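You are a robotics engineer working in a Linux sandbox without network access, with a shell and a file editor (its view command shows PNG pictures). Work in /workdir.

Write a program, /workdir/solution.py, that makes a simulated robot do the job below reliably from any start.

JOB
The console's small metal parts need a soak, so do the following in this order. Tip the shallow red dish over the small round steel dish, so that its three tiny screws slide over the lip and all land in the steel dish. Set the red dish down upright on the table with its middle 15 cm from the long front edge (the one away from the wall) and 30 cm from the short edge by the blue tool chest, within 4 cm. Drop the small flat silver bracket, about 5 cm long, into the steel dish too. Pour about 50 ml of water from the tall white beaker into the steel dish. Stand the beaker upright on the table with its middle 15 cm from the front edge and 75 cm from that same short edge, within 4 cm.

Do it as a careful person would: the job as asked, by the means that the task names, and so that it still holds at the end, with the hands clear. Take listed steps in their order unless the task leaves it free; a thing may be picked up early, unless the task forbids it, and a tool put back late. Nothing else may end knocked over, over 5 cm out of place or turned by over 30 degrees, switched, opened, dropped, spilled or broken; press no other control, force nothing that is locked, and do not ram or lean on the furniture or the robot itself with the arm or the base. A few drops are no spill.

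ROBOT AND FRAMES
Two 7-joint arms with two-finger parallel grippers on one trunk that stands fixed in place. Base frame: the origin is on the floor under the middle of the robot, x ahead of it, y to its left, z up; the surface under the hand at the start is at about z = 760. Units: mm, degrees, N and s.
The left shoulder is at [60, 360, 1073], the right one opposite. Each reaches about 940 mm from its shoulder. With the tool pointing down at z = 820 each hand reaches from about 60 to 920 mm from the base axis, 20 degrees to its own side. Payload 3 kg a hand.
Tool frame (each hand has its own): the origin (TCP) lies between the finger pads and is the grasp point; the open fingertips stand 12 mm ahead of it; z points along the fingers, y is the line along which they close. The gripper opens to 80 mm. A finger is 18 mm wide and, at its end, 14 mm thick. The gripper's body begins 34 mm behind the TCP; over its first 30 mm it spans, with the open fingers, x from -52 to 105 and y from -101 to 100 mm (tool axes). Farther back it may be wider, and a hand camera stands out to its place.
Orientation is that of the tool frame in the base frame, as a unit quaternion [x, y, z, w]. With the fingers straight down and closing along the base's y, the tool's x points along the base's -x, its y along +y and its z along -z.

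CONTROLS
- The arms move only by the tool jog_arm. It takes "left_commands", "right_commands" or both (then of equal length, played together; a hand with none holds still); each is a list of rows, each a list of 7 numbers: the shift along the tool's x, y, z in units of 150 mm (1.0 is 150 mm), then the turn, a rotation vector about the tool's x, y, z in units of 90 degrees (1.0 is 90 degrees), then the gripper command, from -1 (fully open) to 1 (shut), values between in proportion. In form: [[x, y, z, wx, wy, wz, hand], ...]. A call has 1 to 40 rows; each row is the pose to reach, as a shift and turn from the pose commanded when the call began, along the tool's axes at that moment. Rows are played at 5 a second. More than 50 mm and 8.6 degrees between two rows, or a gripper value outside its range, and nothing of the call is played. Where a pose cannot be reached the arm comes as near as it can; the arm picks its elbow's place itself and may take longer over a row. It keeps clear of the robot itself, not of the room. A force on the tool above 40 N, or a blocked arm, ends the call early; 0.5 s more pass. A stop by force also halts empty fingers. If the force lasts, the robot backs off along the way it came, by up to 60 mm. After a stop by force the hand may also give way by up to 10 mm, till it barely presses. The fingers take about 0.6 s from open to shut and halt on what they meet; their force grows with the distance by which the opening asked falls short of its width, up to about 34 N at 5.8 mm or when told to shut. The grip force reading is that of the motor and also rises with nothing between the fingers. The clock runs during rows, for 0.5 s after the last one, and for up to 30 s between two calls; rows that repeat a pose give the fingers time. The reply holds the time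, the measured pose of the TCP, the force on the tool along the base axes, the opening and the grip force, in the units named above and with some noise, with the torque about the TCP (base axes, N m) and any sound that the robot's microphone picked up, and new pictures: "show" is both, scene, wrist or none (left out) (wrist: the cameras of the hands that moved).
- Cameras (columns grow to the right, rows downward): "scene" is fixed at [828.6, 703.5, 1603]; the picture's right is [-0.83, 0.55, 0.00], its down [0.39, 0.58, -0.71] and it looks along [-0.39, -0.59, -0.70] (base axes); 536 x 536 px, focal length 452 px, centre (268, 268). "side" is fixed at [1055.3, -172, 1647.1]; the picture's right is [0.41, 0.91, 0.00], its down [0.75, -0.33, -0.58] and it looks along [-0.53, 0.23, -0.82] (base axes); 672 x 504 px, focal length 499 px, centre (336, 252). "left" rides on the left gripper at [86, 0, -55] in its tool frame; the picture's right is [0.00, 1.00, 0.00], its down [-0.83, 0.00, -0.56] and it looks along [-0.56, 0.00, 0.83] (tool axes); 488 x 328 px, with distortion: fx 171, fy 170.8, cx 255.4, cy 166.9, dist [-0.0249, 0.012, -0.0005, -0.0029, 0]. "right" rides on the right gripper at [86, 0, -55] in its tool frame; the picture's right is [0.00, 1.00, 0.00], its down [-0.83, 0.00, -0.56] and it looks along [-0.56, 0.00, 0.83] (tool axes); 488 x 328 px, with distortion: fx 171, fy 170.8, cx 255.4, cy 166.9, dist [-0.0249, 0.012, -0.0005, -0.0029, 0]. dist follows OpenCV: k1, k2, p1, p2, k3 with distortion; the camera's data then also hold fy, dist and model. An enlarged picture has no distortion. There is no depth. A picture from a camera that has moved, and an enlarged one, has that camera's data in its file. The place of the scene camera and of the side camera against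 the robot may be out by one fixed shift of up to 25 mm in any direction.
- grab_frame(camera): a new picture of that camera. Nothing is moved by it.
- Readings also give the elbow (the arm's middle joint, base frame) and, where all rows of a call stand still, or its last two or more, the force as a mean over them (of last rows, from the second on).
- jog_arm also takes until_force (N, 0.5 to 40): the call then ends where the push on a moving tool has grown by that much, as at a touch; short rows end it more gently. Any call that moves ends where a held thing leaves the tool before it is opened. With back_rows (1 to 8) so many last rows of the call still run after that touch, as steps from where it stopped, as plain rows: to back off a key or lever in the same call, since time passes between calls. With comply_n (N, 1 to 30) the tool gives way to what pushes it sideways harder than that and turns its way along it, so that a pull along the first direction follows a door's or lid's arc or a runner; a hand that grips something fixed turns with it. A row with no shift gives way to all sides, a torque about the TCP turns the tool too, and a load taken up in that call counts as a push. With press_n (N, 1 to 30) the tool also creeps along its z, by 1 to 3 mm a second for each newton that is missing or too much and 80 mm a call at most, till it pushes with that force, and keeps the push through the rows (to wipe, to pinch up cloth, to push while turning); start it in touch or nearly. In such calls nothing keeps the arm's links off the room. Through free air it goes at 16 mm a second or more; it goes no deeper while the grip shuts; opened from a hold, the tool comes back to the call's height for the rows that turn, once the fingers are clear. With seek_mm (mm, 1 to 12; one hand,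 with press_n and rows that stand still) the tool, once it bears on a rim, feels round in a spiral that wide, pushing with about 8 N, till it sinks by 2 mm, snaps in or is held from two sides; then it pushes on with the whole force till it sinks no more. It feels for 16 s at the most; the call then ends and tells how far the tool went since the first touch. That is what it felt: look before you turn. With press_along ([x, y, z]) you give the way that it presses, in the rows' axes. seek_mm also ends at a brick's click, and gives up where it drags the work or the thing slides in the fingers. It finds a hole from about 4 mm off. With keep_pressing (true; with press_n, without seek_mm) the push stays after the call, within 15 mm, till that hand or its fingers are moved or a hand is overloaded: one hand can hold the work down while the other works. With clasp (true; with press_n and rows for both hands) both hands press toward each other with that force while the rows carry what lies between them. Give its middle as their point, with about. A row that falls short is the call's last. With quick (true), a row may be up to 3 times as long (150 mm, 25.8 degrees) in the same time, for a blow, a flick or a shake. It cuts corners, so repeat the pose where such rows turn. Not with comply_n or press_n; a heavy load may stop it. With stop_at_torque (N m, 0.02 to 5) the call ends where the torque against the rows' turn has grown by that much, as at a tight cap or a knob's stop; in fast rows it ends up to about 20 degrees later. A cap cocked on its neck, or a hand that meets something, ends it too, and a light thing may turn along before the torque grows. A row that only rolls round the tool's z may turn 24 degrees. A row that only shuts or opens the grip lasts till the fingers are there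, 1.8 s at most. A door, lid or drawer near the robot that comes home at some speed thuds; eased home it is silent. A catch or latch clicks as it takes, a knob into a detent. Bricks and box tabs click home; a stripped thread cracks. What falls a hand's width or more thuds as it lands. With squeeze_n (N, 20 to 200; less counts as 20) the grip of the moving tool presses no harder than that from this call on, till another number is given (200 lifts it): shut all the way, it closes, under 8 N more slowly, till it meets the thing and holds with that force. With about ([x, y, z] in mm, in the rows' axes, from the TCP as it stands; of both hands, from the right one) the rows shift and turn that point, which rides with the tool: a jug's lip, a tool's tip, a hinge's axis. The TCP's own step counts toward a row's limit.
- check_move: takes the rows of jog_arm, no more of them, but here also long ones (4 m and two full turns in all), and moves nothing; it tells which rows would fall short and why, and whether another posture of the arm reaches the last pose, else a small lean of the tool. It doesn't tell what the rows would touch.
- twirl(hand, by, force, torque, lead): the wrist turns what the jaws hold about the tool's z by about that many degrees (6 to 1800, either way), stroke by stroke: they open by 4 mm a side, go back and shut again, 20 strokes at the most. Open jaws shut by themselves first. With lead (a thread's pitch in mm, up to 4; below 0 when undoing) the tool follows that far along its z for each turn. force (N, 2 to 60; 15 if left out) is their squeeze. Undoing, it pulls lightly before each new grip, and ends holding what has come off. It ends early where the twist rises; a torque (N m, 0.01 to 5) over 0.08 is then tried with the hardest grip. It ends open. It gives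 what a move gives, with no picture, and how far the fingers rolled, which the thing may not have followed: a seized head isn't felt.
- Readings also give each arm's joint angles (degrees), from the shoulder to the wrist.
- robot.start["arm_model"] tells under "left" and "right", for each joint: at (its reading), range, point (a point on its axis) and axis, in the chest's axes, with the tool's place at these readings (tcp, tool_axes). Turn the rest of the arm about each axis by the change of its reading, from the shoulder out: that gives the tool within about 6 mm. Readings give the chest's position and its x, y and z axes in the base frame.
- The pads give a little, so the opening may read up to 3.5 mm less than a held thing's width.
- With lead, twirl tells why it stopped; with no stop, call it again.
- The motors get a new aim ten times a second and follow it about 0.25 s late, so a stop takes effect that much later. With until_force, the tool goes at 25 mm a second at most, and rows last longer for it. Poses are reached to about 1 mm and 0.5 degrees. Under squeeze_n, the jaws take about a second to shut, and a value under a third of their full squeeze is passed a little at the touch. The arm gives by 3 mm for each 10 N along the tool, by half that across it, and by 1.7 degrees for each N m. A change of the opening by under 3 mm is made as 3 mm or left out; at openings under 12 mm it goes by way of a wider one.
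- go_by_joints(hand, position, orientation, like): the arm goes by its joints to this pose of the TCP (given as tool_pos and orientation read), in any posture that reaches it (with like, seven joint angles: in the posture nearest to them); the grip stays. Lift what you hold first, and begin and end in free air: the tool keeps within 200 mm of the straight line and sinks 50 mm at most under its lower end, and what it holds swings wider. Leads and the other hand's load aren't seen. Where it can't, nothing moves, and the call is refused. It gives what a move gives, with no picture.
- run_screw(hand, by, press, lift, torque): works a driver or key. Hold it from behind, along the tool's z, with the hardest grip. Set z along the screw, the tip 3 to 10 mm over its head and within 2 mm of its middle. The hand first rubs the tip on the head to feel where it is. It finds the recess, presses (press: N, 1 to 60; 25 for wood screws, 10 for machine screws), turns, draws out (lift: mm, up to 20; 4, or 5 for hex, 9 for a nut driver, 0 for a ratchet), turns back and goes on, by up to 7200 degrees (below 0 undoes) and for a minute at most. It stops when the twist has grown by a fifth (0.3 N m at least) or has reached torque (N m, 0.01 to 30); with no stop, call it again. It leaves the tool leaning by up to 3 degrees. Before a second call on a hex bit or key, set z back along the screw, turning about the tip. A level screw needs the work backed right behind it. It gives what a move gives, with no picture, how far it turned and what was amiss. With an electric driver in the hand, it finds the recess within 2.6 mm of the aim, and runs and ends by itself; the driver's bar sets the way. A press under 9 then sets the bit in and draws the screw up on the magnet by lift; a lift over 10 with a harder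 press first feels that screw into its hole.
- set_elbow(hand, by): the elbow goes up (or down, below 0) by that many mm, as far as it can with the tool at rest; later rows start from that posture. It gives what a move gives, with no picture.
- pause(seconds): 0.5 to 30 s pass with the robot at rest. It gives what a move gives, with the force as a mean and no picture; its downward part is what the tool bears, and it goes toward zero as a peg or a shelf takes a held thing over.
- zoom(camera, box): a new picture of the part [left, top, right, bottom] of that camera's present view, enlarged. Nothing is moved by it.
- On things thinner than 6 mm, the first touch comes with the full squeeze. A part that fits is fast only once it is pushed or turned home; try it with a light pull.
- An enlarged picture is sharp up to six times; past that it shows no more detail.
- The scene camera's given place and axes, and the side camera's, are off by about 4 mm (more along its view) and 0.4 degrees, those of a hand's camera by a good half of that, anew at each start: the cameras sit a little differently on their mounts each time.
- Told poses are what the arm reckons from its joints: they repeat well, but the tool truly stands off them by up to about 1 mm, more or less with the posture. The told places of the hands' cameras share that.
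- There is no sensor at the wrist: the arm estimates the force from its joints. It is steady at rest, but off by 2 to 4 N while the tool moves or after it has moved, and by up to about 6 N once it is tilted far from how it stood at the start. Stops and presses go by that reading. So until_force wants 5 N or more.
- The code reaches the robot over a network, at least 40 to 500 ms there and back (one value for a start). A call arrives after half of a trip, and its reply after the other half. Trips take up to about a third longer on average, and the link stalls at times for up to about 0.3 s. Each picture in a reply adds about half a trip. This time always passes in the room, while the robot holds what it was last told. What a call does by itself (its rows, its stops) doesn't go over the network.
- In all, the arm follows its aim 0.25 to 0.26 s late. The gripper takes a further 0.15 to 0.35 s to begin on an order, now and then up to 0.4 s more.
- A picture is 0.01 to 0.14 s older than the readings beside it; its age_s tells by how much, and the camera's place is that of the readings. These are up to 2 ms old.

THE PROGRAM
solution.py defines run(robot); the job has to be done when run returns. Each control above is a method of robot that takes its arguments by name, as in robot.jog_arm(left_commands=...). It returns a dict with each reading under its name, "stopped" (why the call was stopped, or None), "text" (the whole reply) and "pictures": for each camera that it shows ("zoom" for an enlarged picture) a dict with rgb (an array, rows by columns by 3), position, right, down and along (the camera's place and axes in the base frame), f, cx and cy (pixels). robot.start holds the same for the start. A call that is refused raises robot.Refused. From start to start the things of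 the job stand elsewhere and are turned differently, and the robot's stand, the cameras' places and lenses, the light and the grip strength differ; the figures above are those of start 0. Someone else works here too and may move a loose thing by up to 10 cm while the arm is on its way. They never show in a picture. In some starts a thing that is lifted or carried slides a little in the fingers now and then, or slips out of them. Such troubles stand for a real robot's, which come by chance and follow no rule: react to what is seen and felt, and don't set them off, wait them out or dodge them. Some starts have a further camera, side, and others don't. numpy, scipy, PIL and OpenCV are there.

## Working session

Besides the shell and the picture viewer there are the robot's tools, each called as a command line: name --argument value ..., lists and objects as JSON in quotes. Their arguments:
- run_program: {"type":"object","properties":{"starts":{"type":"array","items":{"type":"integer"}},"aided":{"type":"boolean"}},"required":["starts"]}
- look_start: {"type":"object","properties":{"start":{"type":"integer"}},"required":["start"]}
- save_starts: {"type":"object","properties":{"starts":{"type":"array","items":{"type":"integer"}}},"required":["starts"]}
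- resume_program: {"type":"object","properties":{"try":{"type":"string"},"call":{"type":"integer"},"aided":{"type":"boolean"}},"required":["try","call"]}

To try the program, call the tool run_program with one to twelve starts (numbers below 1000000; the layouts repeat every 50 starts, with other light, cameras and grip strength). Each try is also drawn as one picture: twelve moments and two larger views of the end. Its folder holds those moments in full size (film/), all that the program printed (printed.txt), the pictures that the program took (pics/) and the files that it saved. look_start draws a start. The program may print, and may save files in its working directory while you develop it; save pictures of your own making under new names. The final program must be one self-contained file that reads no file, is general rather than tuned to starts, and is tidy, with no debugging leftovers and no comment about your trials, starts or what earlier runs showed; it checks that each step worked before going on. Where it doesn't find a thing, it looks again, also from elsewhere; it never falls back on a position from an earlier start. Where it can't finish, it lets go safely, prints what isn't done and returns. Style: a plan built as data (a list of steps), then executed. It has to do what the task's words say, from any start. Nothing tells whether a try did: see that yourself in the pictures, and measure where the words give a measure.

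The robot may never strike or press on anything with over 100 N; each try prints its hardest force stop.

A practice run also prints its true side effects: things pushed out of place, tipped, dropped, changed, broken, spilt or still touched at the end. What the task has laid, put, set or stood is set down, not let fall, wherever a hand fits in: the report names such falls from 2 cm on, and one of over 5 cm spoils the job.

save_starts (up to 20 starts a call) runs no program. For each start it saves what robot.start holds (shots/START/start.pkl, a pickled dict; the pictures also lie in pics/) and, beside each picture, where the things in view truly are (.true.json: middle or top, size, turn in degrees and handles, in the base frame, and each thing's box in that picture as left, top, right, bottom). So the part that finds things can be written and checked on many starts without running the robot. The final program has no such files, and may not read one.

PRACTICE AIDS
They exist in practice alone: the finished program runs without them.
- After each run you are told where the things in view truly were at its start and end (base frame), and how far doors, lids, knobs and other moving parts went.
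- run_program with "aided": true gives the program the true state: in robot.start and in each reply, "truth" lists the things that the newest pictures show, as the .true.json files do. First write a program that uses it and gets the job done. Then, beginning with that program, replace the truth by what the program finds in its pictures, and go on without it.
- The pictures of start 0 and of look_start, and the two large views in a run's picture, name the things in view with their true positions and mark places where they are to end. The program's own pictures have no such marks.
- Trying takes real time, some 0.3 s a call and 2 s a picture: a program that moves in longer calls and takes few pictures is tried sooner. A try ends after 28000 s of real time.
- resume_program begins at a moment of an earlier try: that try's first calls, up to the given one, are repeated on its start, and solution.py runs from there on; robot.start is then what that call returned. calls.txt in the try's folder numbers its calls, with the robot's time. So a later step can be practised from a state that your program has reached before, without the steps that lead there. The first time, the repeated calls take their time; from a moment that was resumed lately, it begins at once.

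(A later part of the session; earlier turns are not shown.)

```bash
cd /workdir; cat src/a_geom.py src/c_hand.py
```

```text
"""Put the console's screws and bracket into the steel dish and add 50 ml of water.

The job is the list PLAN at the end of this file. Lengths are in mm, angles in
degrees, and poses are 4 x 4 matrices in the robot's base frame.
"""
import re
from collections import namedtuple
from contextlib import suppress
from dataclasses import dataclass
from functools import partial
from itertools import product
from operator import attrgetter

import cv2
import numpy as np
from numpy.linalg import inv, norm
from scipy import ndimage, optimize
from scipy.spatial.transform import Rotation

TABLE_Z = 760.0


class Setback(Exception):
    """A step did not work this time and may be tried again."""


class OutOfReach(Setback):
    """A hand has no way to where it is wanted."""


class Missing(Setback):
    """A thing is nowhere near where it was last seen."""


# ---------------------------------------------------------------- geometry

def shift(x, y, z):
    pose = np.eye(4)
    pose[:3, 3] = x, y, z
    return pose


def turn(axis, angle):
    pose = np.eye(4)
    pose[:3, :3] = Rotation.from_euler(axis, angle, degrees=True).as_matrix()
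    return pose


DOWN = turn("y", 180)


def raised(pose, by):
    return shift(0, 0, by) @ pose


def at_height(pose, z):
    return raised(pose, z - pose[2, 3])


def moved(pose, points):
    return np.asarray(points, float) @ pose[:3, :3].T + pose[:3, 3]


def xyz(x, y, z):
    return np.stack(np.broadcast_arrays(x, y, z), axis=-1).astype(float)


def around(radius, angle, z=0.0):
    return xyz(radius * np.cos(np.radians(angle)), radius * np.sin(np.radians(angle)), z)


def rotation_between(a, b):
    """The rotation vector that turns pose a into pose b, in a's axes."""
    return Rotation.from_matrix(a[:3, :3].T @ b[:3, :3]).as_rotvec(degrees=True)


def apart(a, b):
    """Distance and angle between two poses."""
    return norm(a[:3, 3] - b[:3, 3]), norm(rotation_between(a, b))


def blend(a, b, share):
    pose = shift(*(a[:3, 3] + share * (b[:3, 3] - a[:3, 3])))
    part = Rotation.from_rotvec(share * rotation_between(a, b), degrees=True)
    pose[:3, :3] = a[:3, :3] @ part.as_matrix()
    return pose


def stepped(start, poses, step, swing):
    """The way from start through the poses, in steps of at most step mm and swing degrees."""
    way = []
    for a, b in zip([start, *poses], poses):
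        distance, angle = apart(a, b)
        count = max(1, int(np.ceil(max(distance / step, angle / swing))))
        way += [blend(a, b, (k + 1) / count) for k in range(count)]
    return way


def standing(pose, thing):
    """The thing upright on the table under the pose."""
    heading = 0 if isinstance(thing, Vessel) else np.degrees(np.arctan2(pose[1, 0], pose[0, 0]))
    return shift(*pose[:2, 3], TABLE_Z + thing.height) @ turn("z", heading)


def gap(a, b):
    """The level distance between two poses."""
    return norm(a[:2, 3] - b[:2, 3])


def tilt_of(pose):
    return np.degrees(np.arccos(np.clip(pose[2, 2], -1, 1)))


def box_points(*spans):
    """Points on the faces of a box, given by its spans along x, y and z."""
    axes = [np.linspace(low, high, 2 + int((high - low) / 12)) for low, high in spans]
    points = np.array(list(product(*axes)))
    return points[(points[..., None] == spans).any(axis=(1, 2))]


# ---------------------------------------------------------------- the things

@dataclass(frozen=True)
class Vessel:
    """A round vessel. Its frame lies in the middle of its rim, with z up."""
    name: str
    colour: str
    radius: float
    foot_radius: float
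    height: float
    wall: float

    @property
    def flare(self):
        return np.degrees(np.arctan2(self.radius - self.foot_radius, self.height))

    @property
    def deep(self):
        return self.height > self.radius

    def outer(self, depth):
        return self.radius - (self.radius - self.foot_radius) * depth / self.height

    def inner(self, depth):
        return self.outer(depth) - self.wall

    def outline(self):
        depth = np.linspace(0, self.height, 3 + int(self.height / 10))[:, None]
        return around(self.outer(depth), np.arange(0, 360, 15), -depth).reshape(-1, 3)

    def volume(self, level, tilt=0.0):
        """Millilitres under a surface that meets the wall's low side level mm under the rim."""
        depth = np.linspace(level, self.height - self.wall, 500)
        radius = self.inner(depth)
        chord = self.inner(level) - (depth - level) / max(np.tan(np.radians(tilt)), 1e-9)
        half = np.arccos(np.clip(chord / radius, -1, 1))
        area = radius ** 2 * (half - np.sin(2 * half) / 2)
        return area.mean() * (depth[-1] - depth[0]) / 1000

    def brim_tilt(self, millilitres):
        """The tilt at which so much water just reaches the lip."""
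        tilts = np.arange(88, 0, -0.5)
        return np.interp(millilitres, [self.volume(0, tilt) for tilt in tilts], tilts)


@dataclass(frozen=True)
class Plate:
    """A small flat part. Its frame lies in the middle of its top, with x along it."""
    name: str
    length: float
    width: float
    height: float
    deep = False

    def outline(self):
        x, y = self.length / 2, self.width / 2
        return box_points((-x, x), (-y, y), (-self.height, 0))


RED_DISH = Vessel("red dish", "red", radius=42, foot_radius=34.3, height=19, wall=1.6)
STEEL_DISH = Vessel("steel dish", "grey", radius=45, foot_radius=42, height=35, wall=1)
BEAKER = Vessel("beaker", "grey", radius=48, foot_radius=44.3, height=130, wall=2.2)
BRACKET = Plate("bracket", length=44, width=14, height=10)




# ---------------------------------------------------------------- the hands

CAMERA = shift(86, 0, -55)
HAND_BODY = np.vstack([
    box_points((-26, 26), (-101, 101), (-100, -35)),    # gripper
    box_points((-52, -26), (-20, 20), (-100, -35)),     # its connector
    box_points((26, 105), (-22, 22), (-110, -46)),      # camera
    *(around(radius, np.arange(0, 360, 6), z)           # wrist links, to whichever side they stand
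      for radius, z in product((50, 70, 90, 110, 130), (-155, -205, -255))),
])
REST_POSTURE = [-15, -27, 0, 136, 0, 71, -100]          # joint angles, with the elbow up


def camera_at(eye, heading, pitch):
    """The tool pose that puts its camera at eye; with more pitch it looks more steeply down."""
    return shift(*eye) @ turn("z", heading) @ DOWN @ turn("y", pitch) @ inv(CAMERA)


class Hand:
    """One arm with its gripper and camera.

    pose is what the tool was last told and seat the pose of its load in the tool frame.
    rim_mark is where a held vessel's rim first showed, and slid how far it has moved since.
    """

    def __init__(self, robot, side):
        self.robot, self.side, self.reply = robot, side, robot.start
        self.outward = 1 if side == "left" else -1
        self.shoulder = np.array([60, 360 * self.outward, 1073])
        self.rest = shift(450, 480 * self.outward, 1140) @ turn("z", -85 * self.outward) @ DOWN
        self.pose = self.measured()
        self.aperture = 80.0
        self.camera_offset = np.zeros(3)
        self.load = self.seat = self.rim_mark = self.slid = None

    def reading(self, name):
        return self.reply[f"{self.side}_{name}"]

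    def measured(self):
        pose = shift(*self.reading("tool_pos"))
        pose[:3, :3] = Rotation.from_quat(self.reading("orientation")).as_matrix()
        return pose

    def hull(self, aperture=None):
        """Points on the hand and its load in the tool frame."""
        half = (aperture or self.reading("opening")) / 2
        parts = [HAND_BODY, box_points((-9, 9), (-half - 14, half + 14), (-20, 12)),
                 box_points((-10, 10), (-half - 24, half + 24), (-35, -20))]
        if self.load:
            parts.append(moved(self.seat, self.load.outline()))
        return np.vstack(parts)

    def strain(self, pose):
        """By how many mm the pose stretches or folds the arm beyond what is easy."""
        x, y, z = moved(inv(pose), self.shoulder)
        stretch = np.hypot(np.hypot(x, y) - 88, z + 207)
        wrist = moved(pose, (0, 0, -207)) - self.shoulder
        return np.inf if stretch > 725 else max(stretch - 670, 340 - norm(wrist[:2]), 0)

    def wrist_bend(self, pose):
        """About the angle between forearm and tool; a nearly straight wrist locks up."""
        x, y, z = moved(pose, (0, 0, -207)) - self.shoulder
        out = np.hypot(x, y) - 60
        slope = np.arccos(min(np.hypot(out, z) / 720, 1)) - np.arctan2(z, out) + 0.1
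        forearm = around(np.cos(slope), np.degrees(np.arctan2(y, x)), -np.sin(slope))
        return np.degrees(np.arccos(np.clip(forearm @ pose[:3, 2], -1, 1)))

    def commands(self, way):
        rows, last = [], np.zeros(3)
        for pose in way:
            short = rotation_between(self.pose, pose)
            long = short * (1 - 360 / max(norm(short), 1e-9))
            last = short if norm(short - last) <= norm(long - last) else long
            offset = moved(inv(self.pose), pose[:3, 3])
            rows.append(np.r_[offset / 150, last / 90, 1 - self.aperture / 40].tolist())
        return {f"{self.side}_commands": rows}

    def first_miss(self, way):
        """The index of the first pose of the way that the arm falls short of, or None."""
        try:
            text = self.robot.check_move(**self.commands(way))["text"]
        except self.robot.Refused:
            return 0
        if "every row is in reach" in text:
            return None
        return min(map(int, re.findall(r"rows? (\d+)", text)), default=1) - 1

    def play(self, rows, **options):
        """Go through the poses at five a second; returns why the arm stopped early, or None."""
        for first in range(0, len(rows), 40):
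            part = rows[first:first + 40]
            self.reply = self.robot.jog_arm(**self.commands(part), **options)
            distance, angle = apart(part[-1], self.measured())
            on_track = not self.reply["stopped"] and distance < 4 and angle < 1.5
            if not on_track and not self.reply["stopped"]: note("OFFTRACK", distance, angle)
            self.pose = blend(part[-1], self.measured(), 0.3 if on_track else 1)
            if self.reply["stopped"]:
                break
        if self.load and self.reading("opening") < 0.8:
            raise Setback(f"the {self.load.name} left the fingers")
        return self.reply["stopped"]

    def pace(self):
        """The mm and degrees per row at which the hand travels."""
        return (24, 7) if self.load else (40, 8)

    def move(self, *poses, step=40.0, swing=8.0):
        stopped = self.play(stepped(self.pose, poses, step, swing))
        if stopped or apart(self.pose, poses[-1])[0] > 8:
            raise Setback(stopped or f"the {self.side} hand was held back")

    def feel(self, pose):
        """Move gently until something is touched; returns how far the pose is then still away."""
        for force in (6, 8):
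            self.play(stepped(self.pose, [pose], 4, 2), until_force=force)
            if apart(self.pose, pose)[0] < 4:
                break
        return apart(self.pose, pose)[0]

    def grip(self, aperture):
        """Set the fingers; returns their opening."""
        self.aperture = aperture
        if self.play([self.pose] * 3):
            self.play([raised(self.pose, 1)] * 3)
        return self.reading("opening")

    def twisted(self):
        """Whether the upper arm has rolled far round, as it may bit by bit."""
        return abs(self.reading("joint angles")[2]) > 60

    def raise_elbow(self):
        with suppress(self.robot.Refused):
            self.reply = self.robot.set_elbow(hand=self.side, by=300)
            self.pose = self.measured()

    def untwist(self):
        with suppress(self.robot.Refused):
            self.reply = self.robot.go_by_joints(
                hand=self.side, position=self.reading("tool_pos"),
                orientation=self.reading("orientation"), like=REST_POSTURE)
            self.pose = self.measured()

    def open_wide(self):
        if self.aperture < 80:
            self.grip(80)

    def look(self):
        picture = self.robot.grab_frame(camera=self.side)["pictures"][self.side]
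        return View(picture, self.measured(), self.reading("opening")).corrected(self.camera_offset)

    def zoom(self, view, points):
        """An enlarged view of where the points lie in this camera's present view."""
        where = view.pixels(points)
        low = np.clip(where.min(axis=0) - 8, 0, view.size - 30)
        high = np.clip(where.max(axis=0) + 8, low + 30, view.size)
        reply = self.robot.zoom(camera=self.side, box=np.r_[low, high].astype(int).tolist())
        return View(reply["pictures"]["zoom"], view.tool, view.opening).corrected(self.camera_offset)

    def follow_slide(self):
        """Move the seat with a vessel that has slid along the pads."""
        view = self.look()
        out = -self.seat[:3, 2] * (1, 0, 1)
        out /= norm(out)
        slide = rim_slide(view, self.load, view.tool @ self.seat, view.tool[:3, :3] @ out)
        if self.rim_mark is None:
            self.rim_mark = slide
        elif slide - self.rim_mark > 3:
            self.seat = shift(*out * (slide - self.rim_mark)) @ self.seat
            self.slid += slide - self.rim_mark
        note("seat", slide - self.rim_mark, self.rim_mark, error(self.load, view.tool @ self.seat), self.reading("opening"))


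# ---------------------------------------------------------------- the bench

Option = namedtuple("Option", "cost way choice", defaults=[None])

# Ways to hold a camera over a thing: cost, pitch, and how far it stands back.
STEEP = ((0, 18, 0), (10, 35, 10), (40, 5, 40), (140, -5, 140), (260, -15, 260))
ASLANT = ((0, -5, 140), (20, 25, 140), (120, -15, 260))
OVER_RIM = ((0, 0, 85), (15, 15, 85), (30, 30, 85))


def spot(thing):
    return spot_vessel if isinstance(thing, Vessel) else spot_plate


class Bench:
    """What is known of the table and the things on it, and the hands' ways among them."""

    def __init__(self, robot):
        self.hands = {side: Hand(robot, side) for side in ("right", "left")}
        self.patch = Patch(*WORKSPACE, 5.0)
        self.relief = np.full((self.patch.x.size, self.patch.y.size), 200.0)
        self.table = None
        self.things = [STEEL_DISH, BEAKER, RED_DISH, BRACKET]
        self.places = {}
        self.failed_poses = []
        self.surveys = 0
        self.screws = self.parts = self.water = None

    def other(self, hand):
        return next(other for other in self.hands.values() if other is not hand)

    def on_table(self, points, margin=55):
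        return (moved(inv(self.table), points)[..., :2] > margin).all(axis=-1)

    def footprint(self, thing, extra):
        local = moved(inv(self.places[thing]), self.patch.points(TABLE_Z))
        x, y, _ = np.moveaxis(abs(local), -1, 0)
        if isinstance(thing, Vessel):
            return np.hypot(x, y) < thing.radius + extra
        return (x < thing.length / 2 + extra) & (y < thing.width / 2 + extra)

    def heights(self, leave_out=None):
        things = self.places.keys() - {leave_out}
        return np.max([self.relief, *(self.footprint(one, 1) * one.height for one in things)], axis=0)

    def cover(self, margin):
        """The heights above which a point keeps about so far from everything."""
        disc = np.hypot(*self.patch.offsets(margin)) <= margin + 1
        return TABLE_Z + max(0.6 * margin, 6) + ndimage.grey_dilation(self.heights(), footprint=disc)

    def lift_needed(self, cover, hull, pose):
        """By how much the pose has to rise for the hull to be above the cover."""
        points = moved(pose, hull)
        return (cover[self.patch.cells(points)] - points[:, 2]).max()

    def room(self, leave_out=None):
        """For cubic cells over the table, the distance from what stands on it; negative inside."""
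        cell = self.patch.cell
        solid = self.heights(leave_out)[..., None] > np.arange(cell / 2, 250, cell)
        outside, inside = (ndimage.distance_transform_edt(part) for part in (~solid, solid))
        return cell * np.where(solid, 0.5 - inside, outside - 0.5)

    def clearance(self, room, hull, poses):
        points = np.vstack([moved(pose, hull) for pose in poses])
        first = self.patch.x[0, 0], self.patch.y[0, 0], TABLE_Z + self.patch.cell / 2
        cells = (points - first).T / self.patch.cell
        return ndimage.map_coordinates(room, cells, order=1, mode="nearest").min()

    def awkwardness(self, hand, room, hull, poses):
        """A cost that grows as the poses crowd the clutter, strain the arm or have failed before."""
        clearance = self.clearance(room, hull, poses)
        crowding = 5 * np.exp(-clearance / 8) if clearance > -7 else np.inf
        failures = sum(max(apart(poses[-1], failed)) < 25 for failed in self.failed_poses)
        strain = max(map(hand.strain, poses)) / 30 + apart(poses[0], DOWN)[1] / 90
        return crowding + strain + 3 * failures ** 2

    def routes(self, hand, goal, near_cover, cover):
        """Ways to the goal, best first, that rise where the covers ask for it.

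        An empty hand stays high and a load stays low. near_cover holds close to the two ends.
        """
        start, hull = hand.pose, hand.hull()
        level = (min if hand.load else max)(start[2, 3], goal[2, 3])
        ends = at_height(start, level), at_height(goal, level)
        across = np.cross((0, 0, 1), goal[:3, 3] - start[:3, 3]) / max(gap(start, goal), 1)
        spins = (0, 180) if apart(start, goal)[1] > 80 else (0,)
        shares = (0.1, 0.5, 0.9) if hand.load else (0.5,)
        found = []
        for aside, ahead, turned, spin in product((0, 70, -70, 140, -140), shares, shares, spins):
            via = shift(*aside * across) @ blend(*ends, ahead)
            via[:3, :3] = (turn("z", spin) @ blend(*ends, turned))[:3, :3]
            track = stepped(ends[0], [ends[0], via, ends[1]], *hand.pace())
            lifts = [self.lift_needed(near_cover if min(gap(pose, end) for end in ends) < 50 else cover,
                                      hull, pose) for pose in track]
            lifts = ndimage.maximum_filter1d(np.maximum(lifts, 0), 3)
            cost = lifts.max() + lifts.sum() / 10 + 2 * len(track) + abs(aside) / 10
            cost += apart(via, DOWN)[1] / 10 + hand.strain(via)
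            if hand.load and not self.on_table((via @ hand.seat)[:3, 3]):
                cost += 200
            found.append(Option(cost, [*map(raised, track, lifts), goal]))
        return [option.way for option in sorted(found, key=attrgetter("cost"))]

    def approach(self, hand, options):
        """Go to the first pose of the cheapest option whose way is in reach; returns its choice."""
        covers = [self.cover(margin) for margin in ((0, 15) if hand.load else (25, 25))]
        feasible = [option for option in options if np.isfinite(option.cost)]
        for rank, option in enumerate(sorted(feasible, key=attrgetter("cost"))[:60]):
            for route in self.routes(hand, option.way[0], *covers)[:4]:
                samples = route[::-1 - len(route) // 24][::-1]
                miss = hand.first_miss(samples + option.way[1:])
                if miss is None:
                    if rank: note("  rank", rank, option.cost, min(o.cost for o in feasible))
                    if hand.load: note("  route", [int(p[2, 3] - route[-1][2, 3]) for p in route])
                    step, swing = hand.pace()
                    hand.move(*route, step=1.2 * step, swing=1.05 * swing)
                    return option.choice
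                if miss >= len(samples):
                    break
        note("  no way", hand.side, len(feasible))
        raise OutOfReach(f"the {hand.side} hand finds no clear way within its reach")

    def withdraw(self, hand):
        """Take an empty hand to its rest, from where it overlooks the middle of the table."""
        if apart(hand.pose, hand.rest)[0] > 10:
            self.approach(hand, [Option(0, [hand.rest])])
            hand.open_wide()
            if abs(np.subtract(hand.reading("joint angles"), REST_POSTURE)).max() > 40:
                note("untwist", hand.side, hand.reading("joint angles"))
                hand.untwist()

    def send(self, hand, options_for):
        """Approach with an empty hand or, if it can't, with the other: that hand and its choice."""
        self.withdraw(self.other(hand))
        if hand.twisted():
            self.withdraw(hand)
        try:
            return hand, self.approach(hand, options_for(hand))
        except OutOfReach:
            self.withdraw(hand)
            hand = self.other(hand)
            return hand, self.approach(hand, options_for(hand))

    def allowed(self, thing, patch):
        """The cells where the thing may be: on the table and not where another vessel is."""
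        free = self.on_table(patch.points(TABLE_Z), 10)
        for other in self.places.keys() - {thing}:
            if isinstance(other, Vessel):
                free &= patch.distances(self.places[other]) > other.radius
        return free

    def unobstructed(self, view, looker):
        """The view without the loads and the other hand."""
        view.blank_out(moved(self.other(looker).pose, HAND_BODY[HAND_BODY[:, 2] > -120]))
        for hand in self.hands.values():
            if hand.load:
                view.blank_out(moved(hand.pose @ hand.seat, hand.load.outline() * 1.05))
        return view

    def sight(self, hand, thing, reach=25):
        """Look, without moving, within reach of the thing's last place: the close view, or None."""
        wide = self.unobstructed(hand.look(), hand)
        last = self.places[thing]
        patch = Patch.about(last, reach + 70, 2.0)
        allowed = self.allowed(thing, patch) & (patch.distances(last) < reach)
        score, pose = spot(thing)([wide], patch, allowed, thing)
        first = score
        if score < 0.05:
            note("sight", hand.side, thing.name, first, "NONE")
            return None
        close = hand.zoom(wide, moved(pose, around(52, np.arange(0, 360, 30))))
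        close = self.unobstructed(close, hand)
        if isinstance(thing, Vessel):
            middle, score = fit_rim(close, thing, shift, pose[:3, 3])
            scale = (pose[2, 3] - close.eye[2]) / (middle[2] - close.eye[2])
            pose = shift(*close.eye + scale * (middle - close.eye))
            found = score > 0.5 and abs(pose[2, 3] - middle[2]) < 20
            scale = middle[2] - pose[2, 3]
        else:
            patch = Patch.about(pose, 55, 0.5)
            score, pose = spot_plate([close], patch, patch.distances(pose) < 14, thing, fine=True)
            if apart(pose, last)[1] > 90:
                pose = pose @ turn("z", 180)
            found, scale = score > 0.3, 1
        note("sight", hand.side, thing.name, first, score, scale, pose[:2, 3], error(thing, pose), "" if found else "NONE")
        if not found:
            return None
        self.places[thing] = pose
        return close

    def confirm(self, hand, thing):
        """Make sure with either camera that the thing has stayed put; returns where it shows."""
        place = self.places[thing]
        for looker in (hand, self.other(hand)):
            if self.sight(looker, thing):
                shown, self.places[thing] = self.places[thing], place
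                if max(apart(shown, place)) < 13:
                    return shown
        raise Setback(f"the {thing.name} is no longer at its place")

    def lookouts(self, thing, height, stances, hand, headings=range(-90, 91, 30)):
        """Poses that look at the thing from that height, or higher where clutter is in the way."""
        place, cover, hull = self.places[thing][:3, 3], self.cover(25), hand.hull(80)
        for heading, (cost, pitch, back) in product(headings, stances):
            pose = camera_at(place + around(-back, heading, height), heading, pitch)
            pose = raised(pose, max(self.lift_needed(cover, hull, pose), 0))
            yield Option(cost + hand.strain(pose) + apart(hand.pose, pose)[1] / 5, [pose], heading)

    def inspect(self, hand, thing):
        """The close view of the thing from above; failing that, from higher up and from aside."""
        for height, stances in ((230, STEEP), (360, STEEP), (260, ASLANT)):
            hand, _ = self.send(hand, partial(self.lookouts, thing, height, stances))
            view = self.sight(hand, thing) or self.sight(hand, thing, reach=0.6 * height)
            if view:
                return view
        raise Missing(f"the {thing.name} is not to be seen")
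```

```bash
cd /workdir; cat src/d_job.py
```

```text
# ---------------------------------------------------------------- taking hold and letting go

Grasp = namedtuple("Grasp", "cost tool seat aperture")


def rim_grasps(vessel):
    """Pinches of the wall, with the tool's pose in the vessel's frame.

    In the seat, x points to the lip that is poured over, opposite the fingers. A shallow
    vessel is approached more steeply than its wall stands, to keep the hand off the table.
    """
    for heading, side, pitch in product(range(-150, 151, 15), (1, -1), (0, -10, -20, 12, 25)):
        depth = 22 - 0.35 * abs(pitch) if vessel.deep else -1 - 0.1 * abs(pitch)
        pinch = shift(0, side * (vessel.outer(max(depth, 0)) - 1.4), -depth)
        seated, *steeper = (pinch @ turn("x", side * (less - vessel.flare)) @ DOWN @ turn("y", pitch)
                            for less in (0, 4, 10))
        seat = inv(seated) @ turn("z", -90 * side)
        for cost, tool in enumerate([seated] if vessel.deep else steeper):
            aperture = 30 if vessel.deep else 18
            yield Grasp(0.8 * cost + abs(pitch) / 15, turn("z", heading) @ tool, seat, aperture)


def plate_grasps(plate):
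    """Grips of both upright ends, or across one of them, with the fingertips near the table."""
    holds = [(heading, 0, plate.length) for heading in (90, 270)]
    holds += [(heading, end * (plate.length / 2 - 4), plate.width)
              for heading, end in product((0, 180), (1, -1))]
    for (heading, along, width), skew, pitch, roll in product(
            holds, (0, 14, -14), (0, 20, -20, 35, -35), (0, 5, -5)):
        tool = (shift(along, 0, 0) @ turn("z", heading + skew) @ turn("x", roll) @ DOWN
                @ turn("y", pitch) @ shift(0, 0, -12))
        tips = moved(tool, list(product((-9, 9), (-width / 2 - 20, width / 2 + 20), (12,))))
        tool = raised(tool, 1.3 - plate.height - tips[:, 2].min())
        cost = abs(along) / 30 + abs(skew) / 12 + abs(pitch) / 20 + abs(roll) * width / 60
        yield Grasp(cost, tool, inv(tool), width + 18)


def hover(bench, hand, thing):
    """Go above the thing, turned for the best grasp within reach: the hand and that grasp."""
    room = bench.room(thing)

    def options(hand):
        for grasp in (rim_grasps if isinstance(thing, Vessel) else plate_grasps)(thing):
            pose = bench.places[thing] @ grasp.tool
            near, hull = pose @ shift(0, 0, -30), hand.hull(grasp.aperture)
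            cost = grasp.cost
            if isinstance(thing, Vessel):    # to which side the lip had better face
                cost += (pose @ grasp.seat)[1, 0] * hand.outward * (1 if thing.deep else -2)
            if moved(pose, HAND_BODY)[:, 2].min() > TABLE_Z + 10:
                cost += bench.awkwardness(hand, room, hull, [near, pose])
                yield Option(cost, [raised(near, 55), near, pose], grasp)

    hand, grasp = bench.send(hand, options)
    note("grasp", hand.side, bench.clearance(room, hand.hull(grasp.aperture), [bench.places[thing] @ grasp.tool]), grasp.aperture, Rotation.from_matrix((hand.pose @ DOWN)[:3, :3]).as_euler("ZXY", degrees=True))
    return hand, grasp


def pick_up(bench, hand, thing):
    """Take hold of the thing and lift it off the table; returns the hand that has it."""
    hand, grasp = hover(bench, hand, thing)
    hand.grip(grasp.aperture)
    bench.failed_poses.append(bench.places[thing] @ grasp.tool)
    for short in (26 - grasp.tool[2, 3], 0):
        shown = bench.confirm(hand, thing)
        target = (shown if isinstance(thing, Vessel) else bench.places[thing]) @ grasp.tool
        if hand.feel(target @ shift(0, 0, -short)) > 4:
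            raise Setback(f"the hand met something on its way down to the {thing.name}")
    bite = 3.5 * (isinstance(thing, Vessel) and not thing.deep)
    if bite:    # nearly shut, the leaning fingers have room to go deeper
        hand.grip(7)
        hand.feel(target @ shift(0, 0, bite))
        note("bite", hand.reading("opening"), hand.pose[:3, 3], hand.reading("force"))
    if hand.grip(0) < 1:
        raise Setback(f"the fingers missed the {thing.name}")
    note("shut", hand.reading("opening"), hand.pose[:3, 3], hand.reading("force"), hand.reading("joint angles"))
    bench.failed_poses.pop()
    del bench.places[thing]
    hand.load, hand.seat, hand.rim_mark, hand.slid = thing, raised(grasp.seat, -bite), None, 0
    if thing.deep:
        hand.follow_slide()
    hand.move(raised(hand.pose, 12), step=4)
    if isinstance(thing, Vessel):
        hand.follow_slide()
    return hand


def let_go(hand):
    """Open the fingers a little and draw them back."""
    hand.load = None
    hand.aperture = min(hand.reading("opening") + 12, 80)
    hand.play([raised(hand.pose, 1.5)] * 4)
    hand.move(hand.pose @ shift(0, 0, -50), step=12)


def put_down(bench, hand, aim, leeway):
    """Stand the load on free table within leeway of the aim, and let go of it."""
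    thing, room, hull, options = hand.load, bench.room(), hand.hull(), []
    offsets = around(leeway * np.array([[0.3], [0.6], [1]]), np.arange(0, 360, 45)).reshape(-1, 3)
    for offset, heading in product([np.zeros(3), *offsets], range(0, 360, 15)):
        place = standing(shift(*offset) @ aim, thing) @ turn("z", heading)
        pose = place @ inv(hand.seat)
        if bench.on_table(place[:3, 3]):
            cost = 3 * norm(offset) / leeway + apart(hand.pose, pose)[1] / 60
            cost += bench.awkwardness(hand, room, hull, [pose])
            options.append(Option(cost, [raised(pose, 12), pose]))
    bench.approach(hand, options)
    if isinstance(thing, Vessel):
        hand.follow_slide()
    bottom = moved(hand.pose @ hand.seat, (0, 0, -thing.height))
    short = hand.feel(raised(hand.pose, TABLE_Z - bottom[2] - 1))
    note("down", short, hand.reading("force"))
    if short > 20:
        raise Setback(f"the {thing.name} met something above the table")
    bench.places[thing] = standing(hand.pose @ hand.seat, thing)
    let_go(hand)


def let_fall(bench, hand, dish):
    """Let go of the load as low over the middle of a dish as the fingers can open."""
    room, options = bench.room(), []
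    for heading in range(0, 360, 15):
        tool = turn("z", heading) @ shift(-inv(hand.seat)[0, 3] / 2, 0, 0) @ inv(hand.seat)
        pose = bench.places[dish] @ tool
        cost = apart(hand.pose, pose)[1] / 60 + bench.awkwardness(hand, room, HAND_BODY, [pose])
        options.append(Option(cost, [raised(pose, 22), pose], tool))
    tool = bench.approach(hand, options)
    bench.confirm(hand, dish)
    fingers_fit = hand.reading("opening") < 25
    hand.feel(raised(bench.places[dish] @ tool, -4 if fingers_fit else 13))
    bench.places[hand.load] = standing(hand.pose @ hand.seat, hand.load)
    let_go(hand)


def free_hands(bench):
    """Put down what the hands still hold, and draw them back."""
    for hand in bench.hands.values():
        thing, hand.load = hand.load, None
        if thing and hand.grip(0) > 0.8:
            hand.load = thing
            held = hand.pose @ hand.seat
            level = shift(*held[:3, 3]) @ turn("z", np.degrees(np.arctan2(-held[0, 1], held[1, 1])))
            cover, hull = bench.cover(10), hand.hull()
            way = stepped(hand.pose, [hand.pose, level @ inv(hand.seat)], 10, 5)
            hand.move(*(raised(pose, max(bench.lift_needed(cover, hull, pose), 0) + 5)
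                        for pose in way), step=20)
            put_down(bench, hand, held, leeway=200)
        elif thing:
            bench.places[thing] = standing(hand.pose @ hand.seat, thing)
        if hand.pose[2, 3] < TABLE_Z + 180:
            let_go(hand)


# ---------------------------------------------------------------- tilting a vessel

def tilting_way(bench, hand, over, tilts, cover):
    """Tool poses that tilt the load from beside a dish over it, each as low as the cover allows.

    over is the dish's pose, with x the way that the lip faces.
    """
    hull, way = hand.hull(), []
    for tilt in tilts:
        beside = ramp(tilt, 40, 0)
        lip = over @ shift(-12 - 56 * beside, 0, 0) @ turn("y", tilt)
        pose = lip @ shift(-hand.load.radius, 0, 0) @ inv(hand.seat)
        way.append(raised(pose, bench.lift_needed(cover, hull, pose) + 6 * beside))
    return way


def tilt_over(bench, hand, into, tilts):
    """Take the load through the tilts over a dish; at the first of them nothing leaves it yet."""
    cover, room, options = bench.cover(10), bench.room(), []
    for heading in range(-180, 180, 15):
        over = bench.places[into] @ turn("z", heading)
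        way = tilting_way(bench, hand, over, np.linspace(0, max(tilts) + 3, 10), cover)
        height = np.mean([(pose @ hand.seat)[2, 3] for pose in way])
        hides_dish = hand.load.deep and (inv(over) @ bench.other(hand).pose)[0, 3] < -100
        off_table = not bench.on_table((way[0] @ hand.seat)[:3, 3])
        cost = height / 4 + 30 * (hides_dish or off_table) + apart(hand.pose, way[0])[1] / 10
        cost += 30 * ramp(min(map(hand.wrist_bend, way)), 36, 10) ** 2
        cost += bench.awkwardness(hand, room, HAND_BODY, way)
        options.append(Option(cost, way, (heading, way)))
    heading, plan = bench.approach(hand, options)
    if hand.twisted():
        hand.raise_elbow()
        heading, plan = bench.approach(hand, options)
    note("heading", heading)

    def go_through(angles):
        over = bench.places[into] @ turn("z", heading)
        way = tilting_way(bench, hand, over, angles, bench.cover(10))
        if hand.first_miss(way) is not None:
            bench.failed_poses.append(plan[-1])
            raise OutOfReach(f"the {hand.side} wrist cannot make the turn")
        hand.move(*way, step=25)

    def check_hold():
        hand.follow_slide()
        if hand.slid > (14 if hand.load.deep else 5):
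            raise Setback(f"the {hand.load.name} is sliding out of the fingers")

    check_hold()
    go_through(np.linspace(0, tilts[0], 14))
    check_hold()
    bench.confirm(hand, into)
    go_through(tilts)
    note("tilted", tilts[0], max(tilts), hand.pose[:3, 3], hand.reading("joint angles"))
    hand.follow_slide()
    go_through(np.linspace(tilts[-1], 0, 14))


# ---------------------------------------------------------------- measuring

def gauge(bench, hand, vessel):
    """The millilitres in a standing vessel, once two slanting looks into it agree."""
    headings, found = set(range(-90, 91, 30)), []
    lookouts = partial(bench.lookouts, vessel, 135, OVER_RIM, headings=headings)
    for _ in range(5):
        hand, heading = bench.send(hand, lookouts)
        headings.remove(heading)
        hand.open_wide()
        view = bench.sight(hand, vessel)
        if view is None:
            bench.inspect(hand, vessel)
            continue
        middle, _ = fit_rim(view, vessel, shift, bench.places[vessel][:3, 3])
        level = water_level(view, vessel, shift(*middle))
        note("level", level, level and vessel.volume(level))
        if level is not None:
            alike = [other for other in found if abs(other - level) < 0.6]
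            if alike:
                return vessel.volume(np.mean([level, *alike]))
            found.append(level)
    raise Setback(f"the water in the {vessel.name} cannot be made out")


def parts_in(bench, hand, dish):
    """The area that small parts cover on the dish's floor."""
    view = bench.inspect(hand, dish)
    note("AREA", dish.name, parts_area(view, dish, bench.places[dish]))
    return parts_area(view, dish, bench.places[dish])


def calibrate(bench, hand, vessel):
    """Learn how far the hand's camera sits off its told place, from turned looks at a rim."""
    bench.withdraw(bench.other(hand))
    terms, misses = [], []
    for heading in np.array([-80, -25, 30]) * hand.outward:
        bench.approach(hand, bench.lookouts(vessel, 230, STEEP, hand, heading + np.array([0, 15, -15])))
        view = bench.sight(hand, vessel)
        if view is None:
            raise Missing(f"the {vessel.name} is not to be seen")
        middle, _ = fit_rim(view, vessel, shift, bench.places[vessel][:3, 3])
        terms += list(np.c_[view.tool[:3, :3], -np.eye(3, 2)])
        misses += list((0, 0, TABLE_Z + vessel.height) - middle)
    solution = np.linalg.lstsq(terms, misses, rcond=None)[0]
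    note("CAL", hand.side, solution[:3], abs(terms @ solution - misses).max())
    if abs(terms @ solution - misses).max() > 3:
        raise Setback(f"the {vessel.name} has moved")
    hand.camera_offset = hand.camera_offset + solution[:3]


# ---------------------------------------------------------------- the steps

def survey(bench):
    """Find the table, the things on it and the heights of the clutter, each time from new places."""
    nudge = (0, 40, -40, 70)[bench.surveys % 4]
    bench.surveys += 1
    overviews, sweeps = [], {}
    for hand in bench.hands.values():
        for aside in np.array([130, 290, 450]) + nudge:
            eye = 410 + nudge / 2, aside * hand.outward, 1260
            bench.approach(hand, [Option(0, [camera_at(eye, 0, 20)])])
            hand.open_wide()
            overviews.append(hand.look())
    if bench.table is None:
        bench.table = find_table(overviews)
    if bench.table is None:
        raise Setback("the table's edges are not to be seen")
    note("table", bench.table[:2, 3], bench.table[1, 0], error("table", bench.table))
    for side, stations in (("left", range(670, 1111, 110)), ("right", range(610, 169, -110))):
        hand = bench.hands[side]
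        sweeps[hand] = []
        for station in stations:
            poses = [camera_at(moved(bench.table, (depth, station + nudge, 420)), 0, 12)
                     for depth in range(280, 99, -20)]
            bench.approach(hand, [Option(hand.strain(pose) + rank, [pose])
                                  for rank, pose in enumerate(poses)])
            sweeps[hand].append(hand.look())
    views, patch, bench.places = sum(sweeps.values(), overviews), Patch(*WORKSPACE, 2.5), {}
    for thing in bench.things:
        score, bench.places[thing] = spot(thing)(views, patch, bench.allowed(thing, patch), thing)
        note("survey", thing.name, score, bench.places[thing][:2, 3], error(thing, bench.places[thing]))
    explained = np.max([bench.footprint(one, 14) * (one.height + 40) for one in bench.things], axis=0)
    for hand in bench.hands.values():
        calibrate(bench, hand, min(STEEL_DISH, BEAKER, key=lambda vessel: abs(
            norm(bench.places[vessel][:2, 3] - hand.shoulder[:2]) - 450)))
    relief = measure_relief([[view.corrected(hand.camera_offset) for view in views]
                             for hand, views in sweeps.items()], bench.patch)
    bench.relief = relief * (relief > explained) * bench.on_table(bench.patch.points(TABLE_Z), 10)
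    stash("relief", bench.relief)


def tip(bench, side, source, into, rest):
    """Tip a dish out over another, stand it at rest, and look into both."""
    hand = bench.hands[side]
    bench.inspect(hand, into)
    contents = parts_in(bench, hand, source)
    bench.screws = bench.screws or contents
    if contents > 30:
        hand = pick_up(bench, hand, source)
        tilt_over(bench, hand, into, [*range(56, 105, 3), 104, 104, *range(104, 55, -8)])
        put_down(bench, hand, bench.table @ shift(*rest, 0), leeway=16)
        if parts_in(bench, hand, source) > 30:
            raise Setback(f"the {source.name} is not empty")
    bench.parts = parts_in(bench, hand, into)
    if bench.parts <= 0.6 * bench.screws:
        print(f"Not done in full: some of the screws do not show in the {into.name}.")


def set_down(bench, side, thing, where):
    """See that the thing stands at its place on the table, and move it there if it does not."""
    hand, goal = bench.hands[side], bench.table @ shift(*where, 0)
    bench.inspect(hand, thing)
    if gap(bench.places[thing], goal) > 22:
        hand = pick_up(bench, hand, thing)
        put_down(bench, hand, goal, leeway=16)
        bench.inspect(hand, thing)
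        if gap(bench.places[thing], goal) > 22:
            raise Setback(f"the {thing.name} is off its place")


def drop(bench, side, thing, into):
    """Let a small part go inside a dish, and see that it lies there."""
    def landed():
        return parts_in(bench, hand, into) > bench.parts + 250

    hand = bench.hands[side]
    if not landed():
        bench.inspect(hand, thing)
        hand = pick_up(bench, hand, thing)
        let_fall(bench, hand, into)
        if not landed():
            raise Setback(f"the {thing.name} is not in the {into.name}")
    bench.things.remove(thing)
    del bench.places[thing]


def pour(bench, side, source, into, millilitres, rest):
    """Pour by tilting just so far, stand the vessel at rest, and read how much has left it."""
    hand = bench.hands[side]
    bench.inspect(hand, into)
    present = gauge(bench, hand, source)
    bench.water = bench.water or present
    remainder = bench.water - millilitres
    if present > remainder + 9:
        onset, end = source.brim_tilt(present), source.brim_tilt(remainder) + 1.2
        tilts = [*onset - np.array([8, 6, 4, 3]), *[end] * 15, onset - 2, onset - 8]
        hand = pick_up(bench, hand, source)
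        tilt_over(bench, hand, into, tilts)
        put_down(bench, hand, bench.table @ shift(*rest, 0), leeway=16)
        present = gauge(bench, hand, source)
    note("POURED", bench.water - present, bench.water)
    if present > remainder + 9:
        raise Setback(f"only {bench.water - present:.0f} ml are poured")
    if present < remainder - 12:
        print(f"Not done as asked: {bench.water - present:.0f} ml have left the {source.name}.")


def clear_hands(bench):
    for hand in bench.hands.values():
        bench.withdraw(hand)


ATTEMPTS = 8
RED_DISH_PLACE, BEAKER_PLACE = (150, 300), (150, 750)    # from the front edge and the short edge

PLAN = [
    ("look over the table", survey, {}),
    ("tip the screws into the steel dish", tip,
     {"side": "right", "source": RED_DISH, "into": STEEL_DISH, "rest": RED_DISH_PLACE}),
    ("set the red dish down", set_down,
     {"side": "right", "thing": RED_DISH, "where": RED_DISH_PLACE}),
    ("drop the bracket into the steel dish", drop,
     {"side": "right", "thing": BRACKET, "into": STEEL_DISH}),
    ("pour 50 ml into the steel dish", pour,
     {"side": "left", "source": BEAKER, "into": STEEL_DISH, "millilitres": 50, "rest": BEAKER_PLACE}),
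    ("stand the beaker on the table", set_down,
     {"side": "left", "thing": BEAKER, "where": BEAKER_PLACE}),
    ("see that the red dish is still in place", set_down,
     {"side": "right", "thing": RED_DISH, "where": RED_DISH_PLACE}),
    ("take the hands away", clear_hands, {}),
]


def carry_out(robot, bench, words, step, arguments):
    """Do a step, starting it afresh with free hands after a setback; returns whether it is done."""
    note("==", words)
    trouble = None
    for _ in range(ATTEMPTS):
        try:
            if trouble:
                free_hands(bench)
            if isinstance(trouble, Missing) and step is not survey:
                clear_hands(bench)
                survey(bench)
            step(bench, **arguments)
            return True
        except (Setback, robot.Refused) as setback:
            trouble = setback
            note("SETBACK", setback)
            print(f"Could not {words} yet: {setback}"[:150])
    return False


def give_up(robot, bench):
    """Leave whatever is held on the table, or else on what is under it, and clear the hands."""
    with suppress(Setback, robot.Refused):
        free_hands(bench)
    for hand in bench.hands.values():
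        with suppress(Setback, robot.Refused):
            if hand.load:
                hand.feel(at_height(hand.pose, TABLE_Z))
                let_go(hand)
            bench.withdraw(hand)


def run(robot):
    bench = Bench(robot)
    for index, entry in enumerate(PLAN):
        if not carry_out(robot, bench, *entry):
            give_up(robot, bench)
            print("Not done: " + "; ".join(words for words, _, _ in PLAN[index:]) + ".")
            return
```

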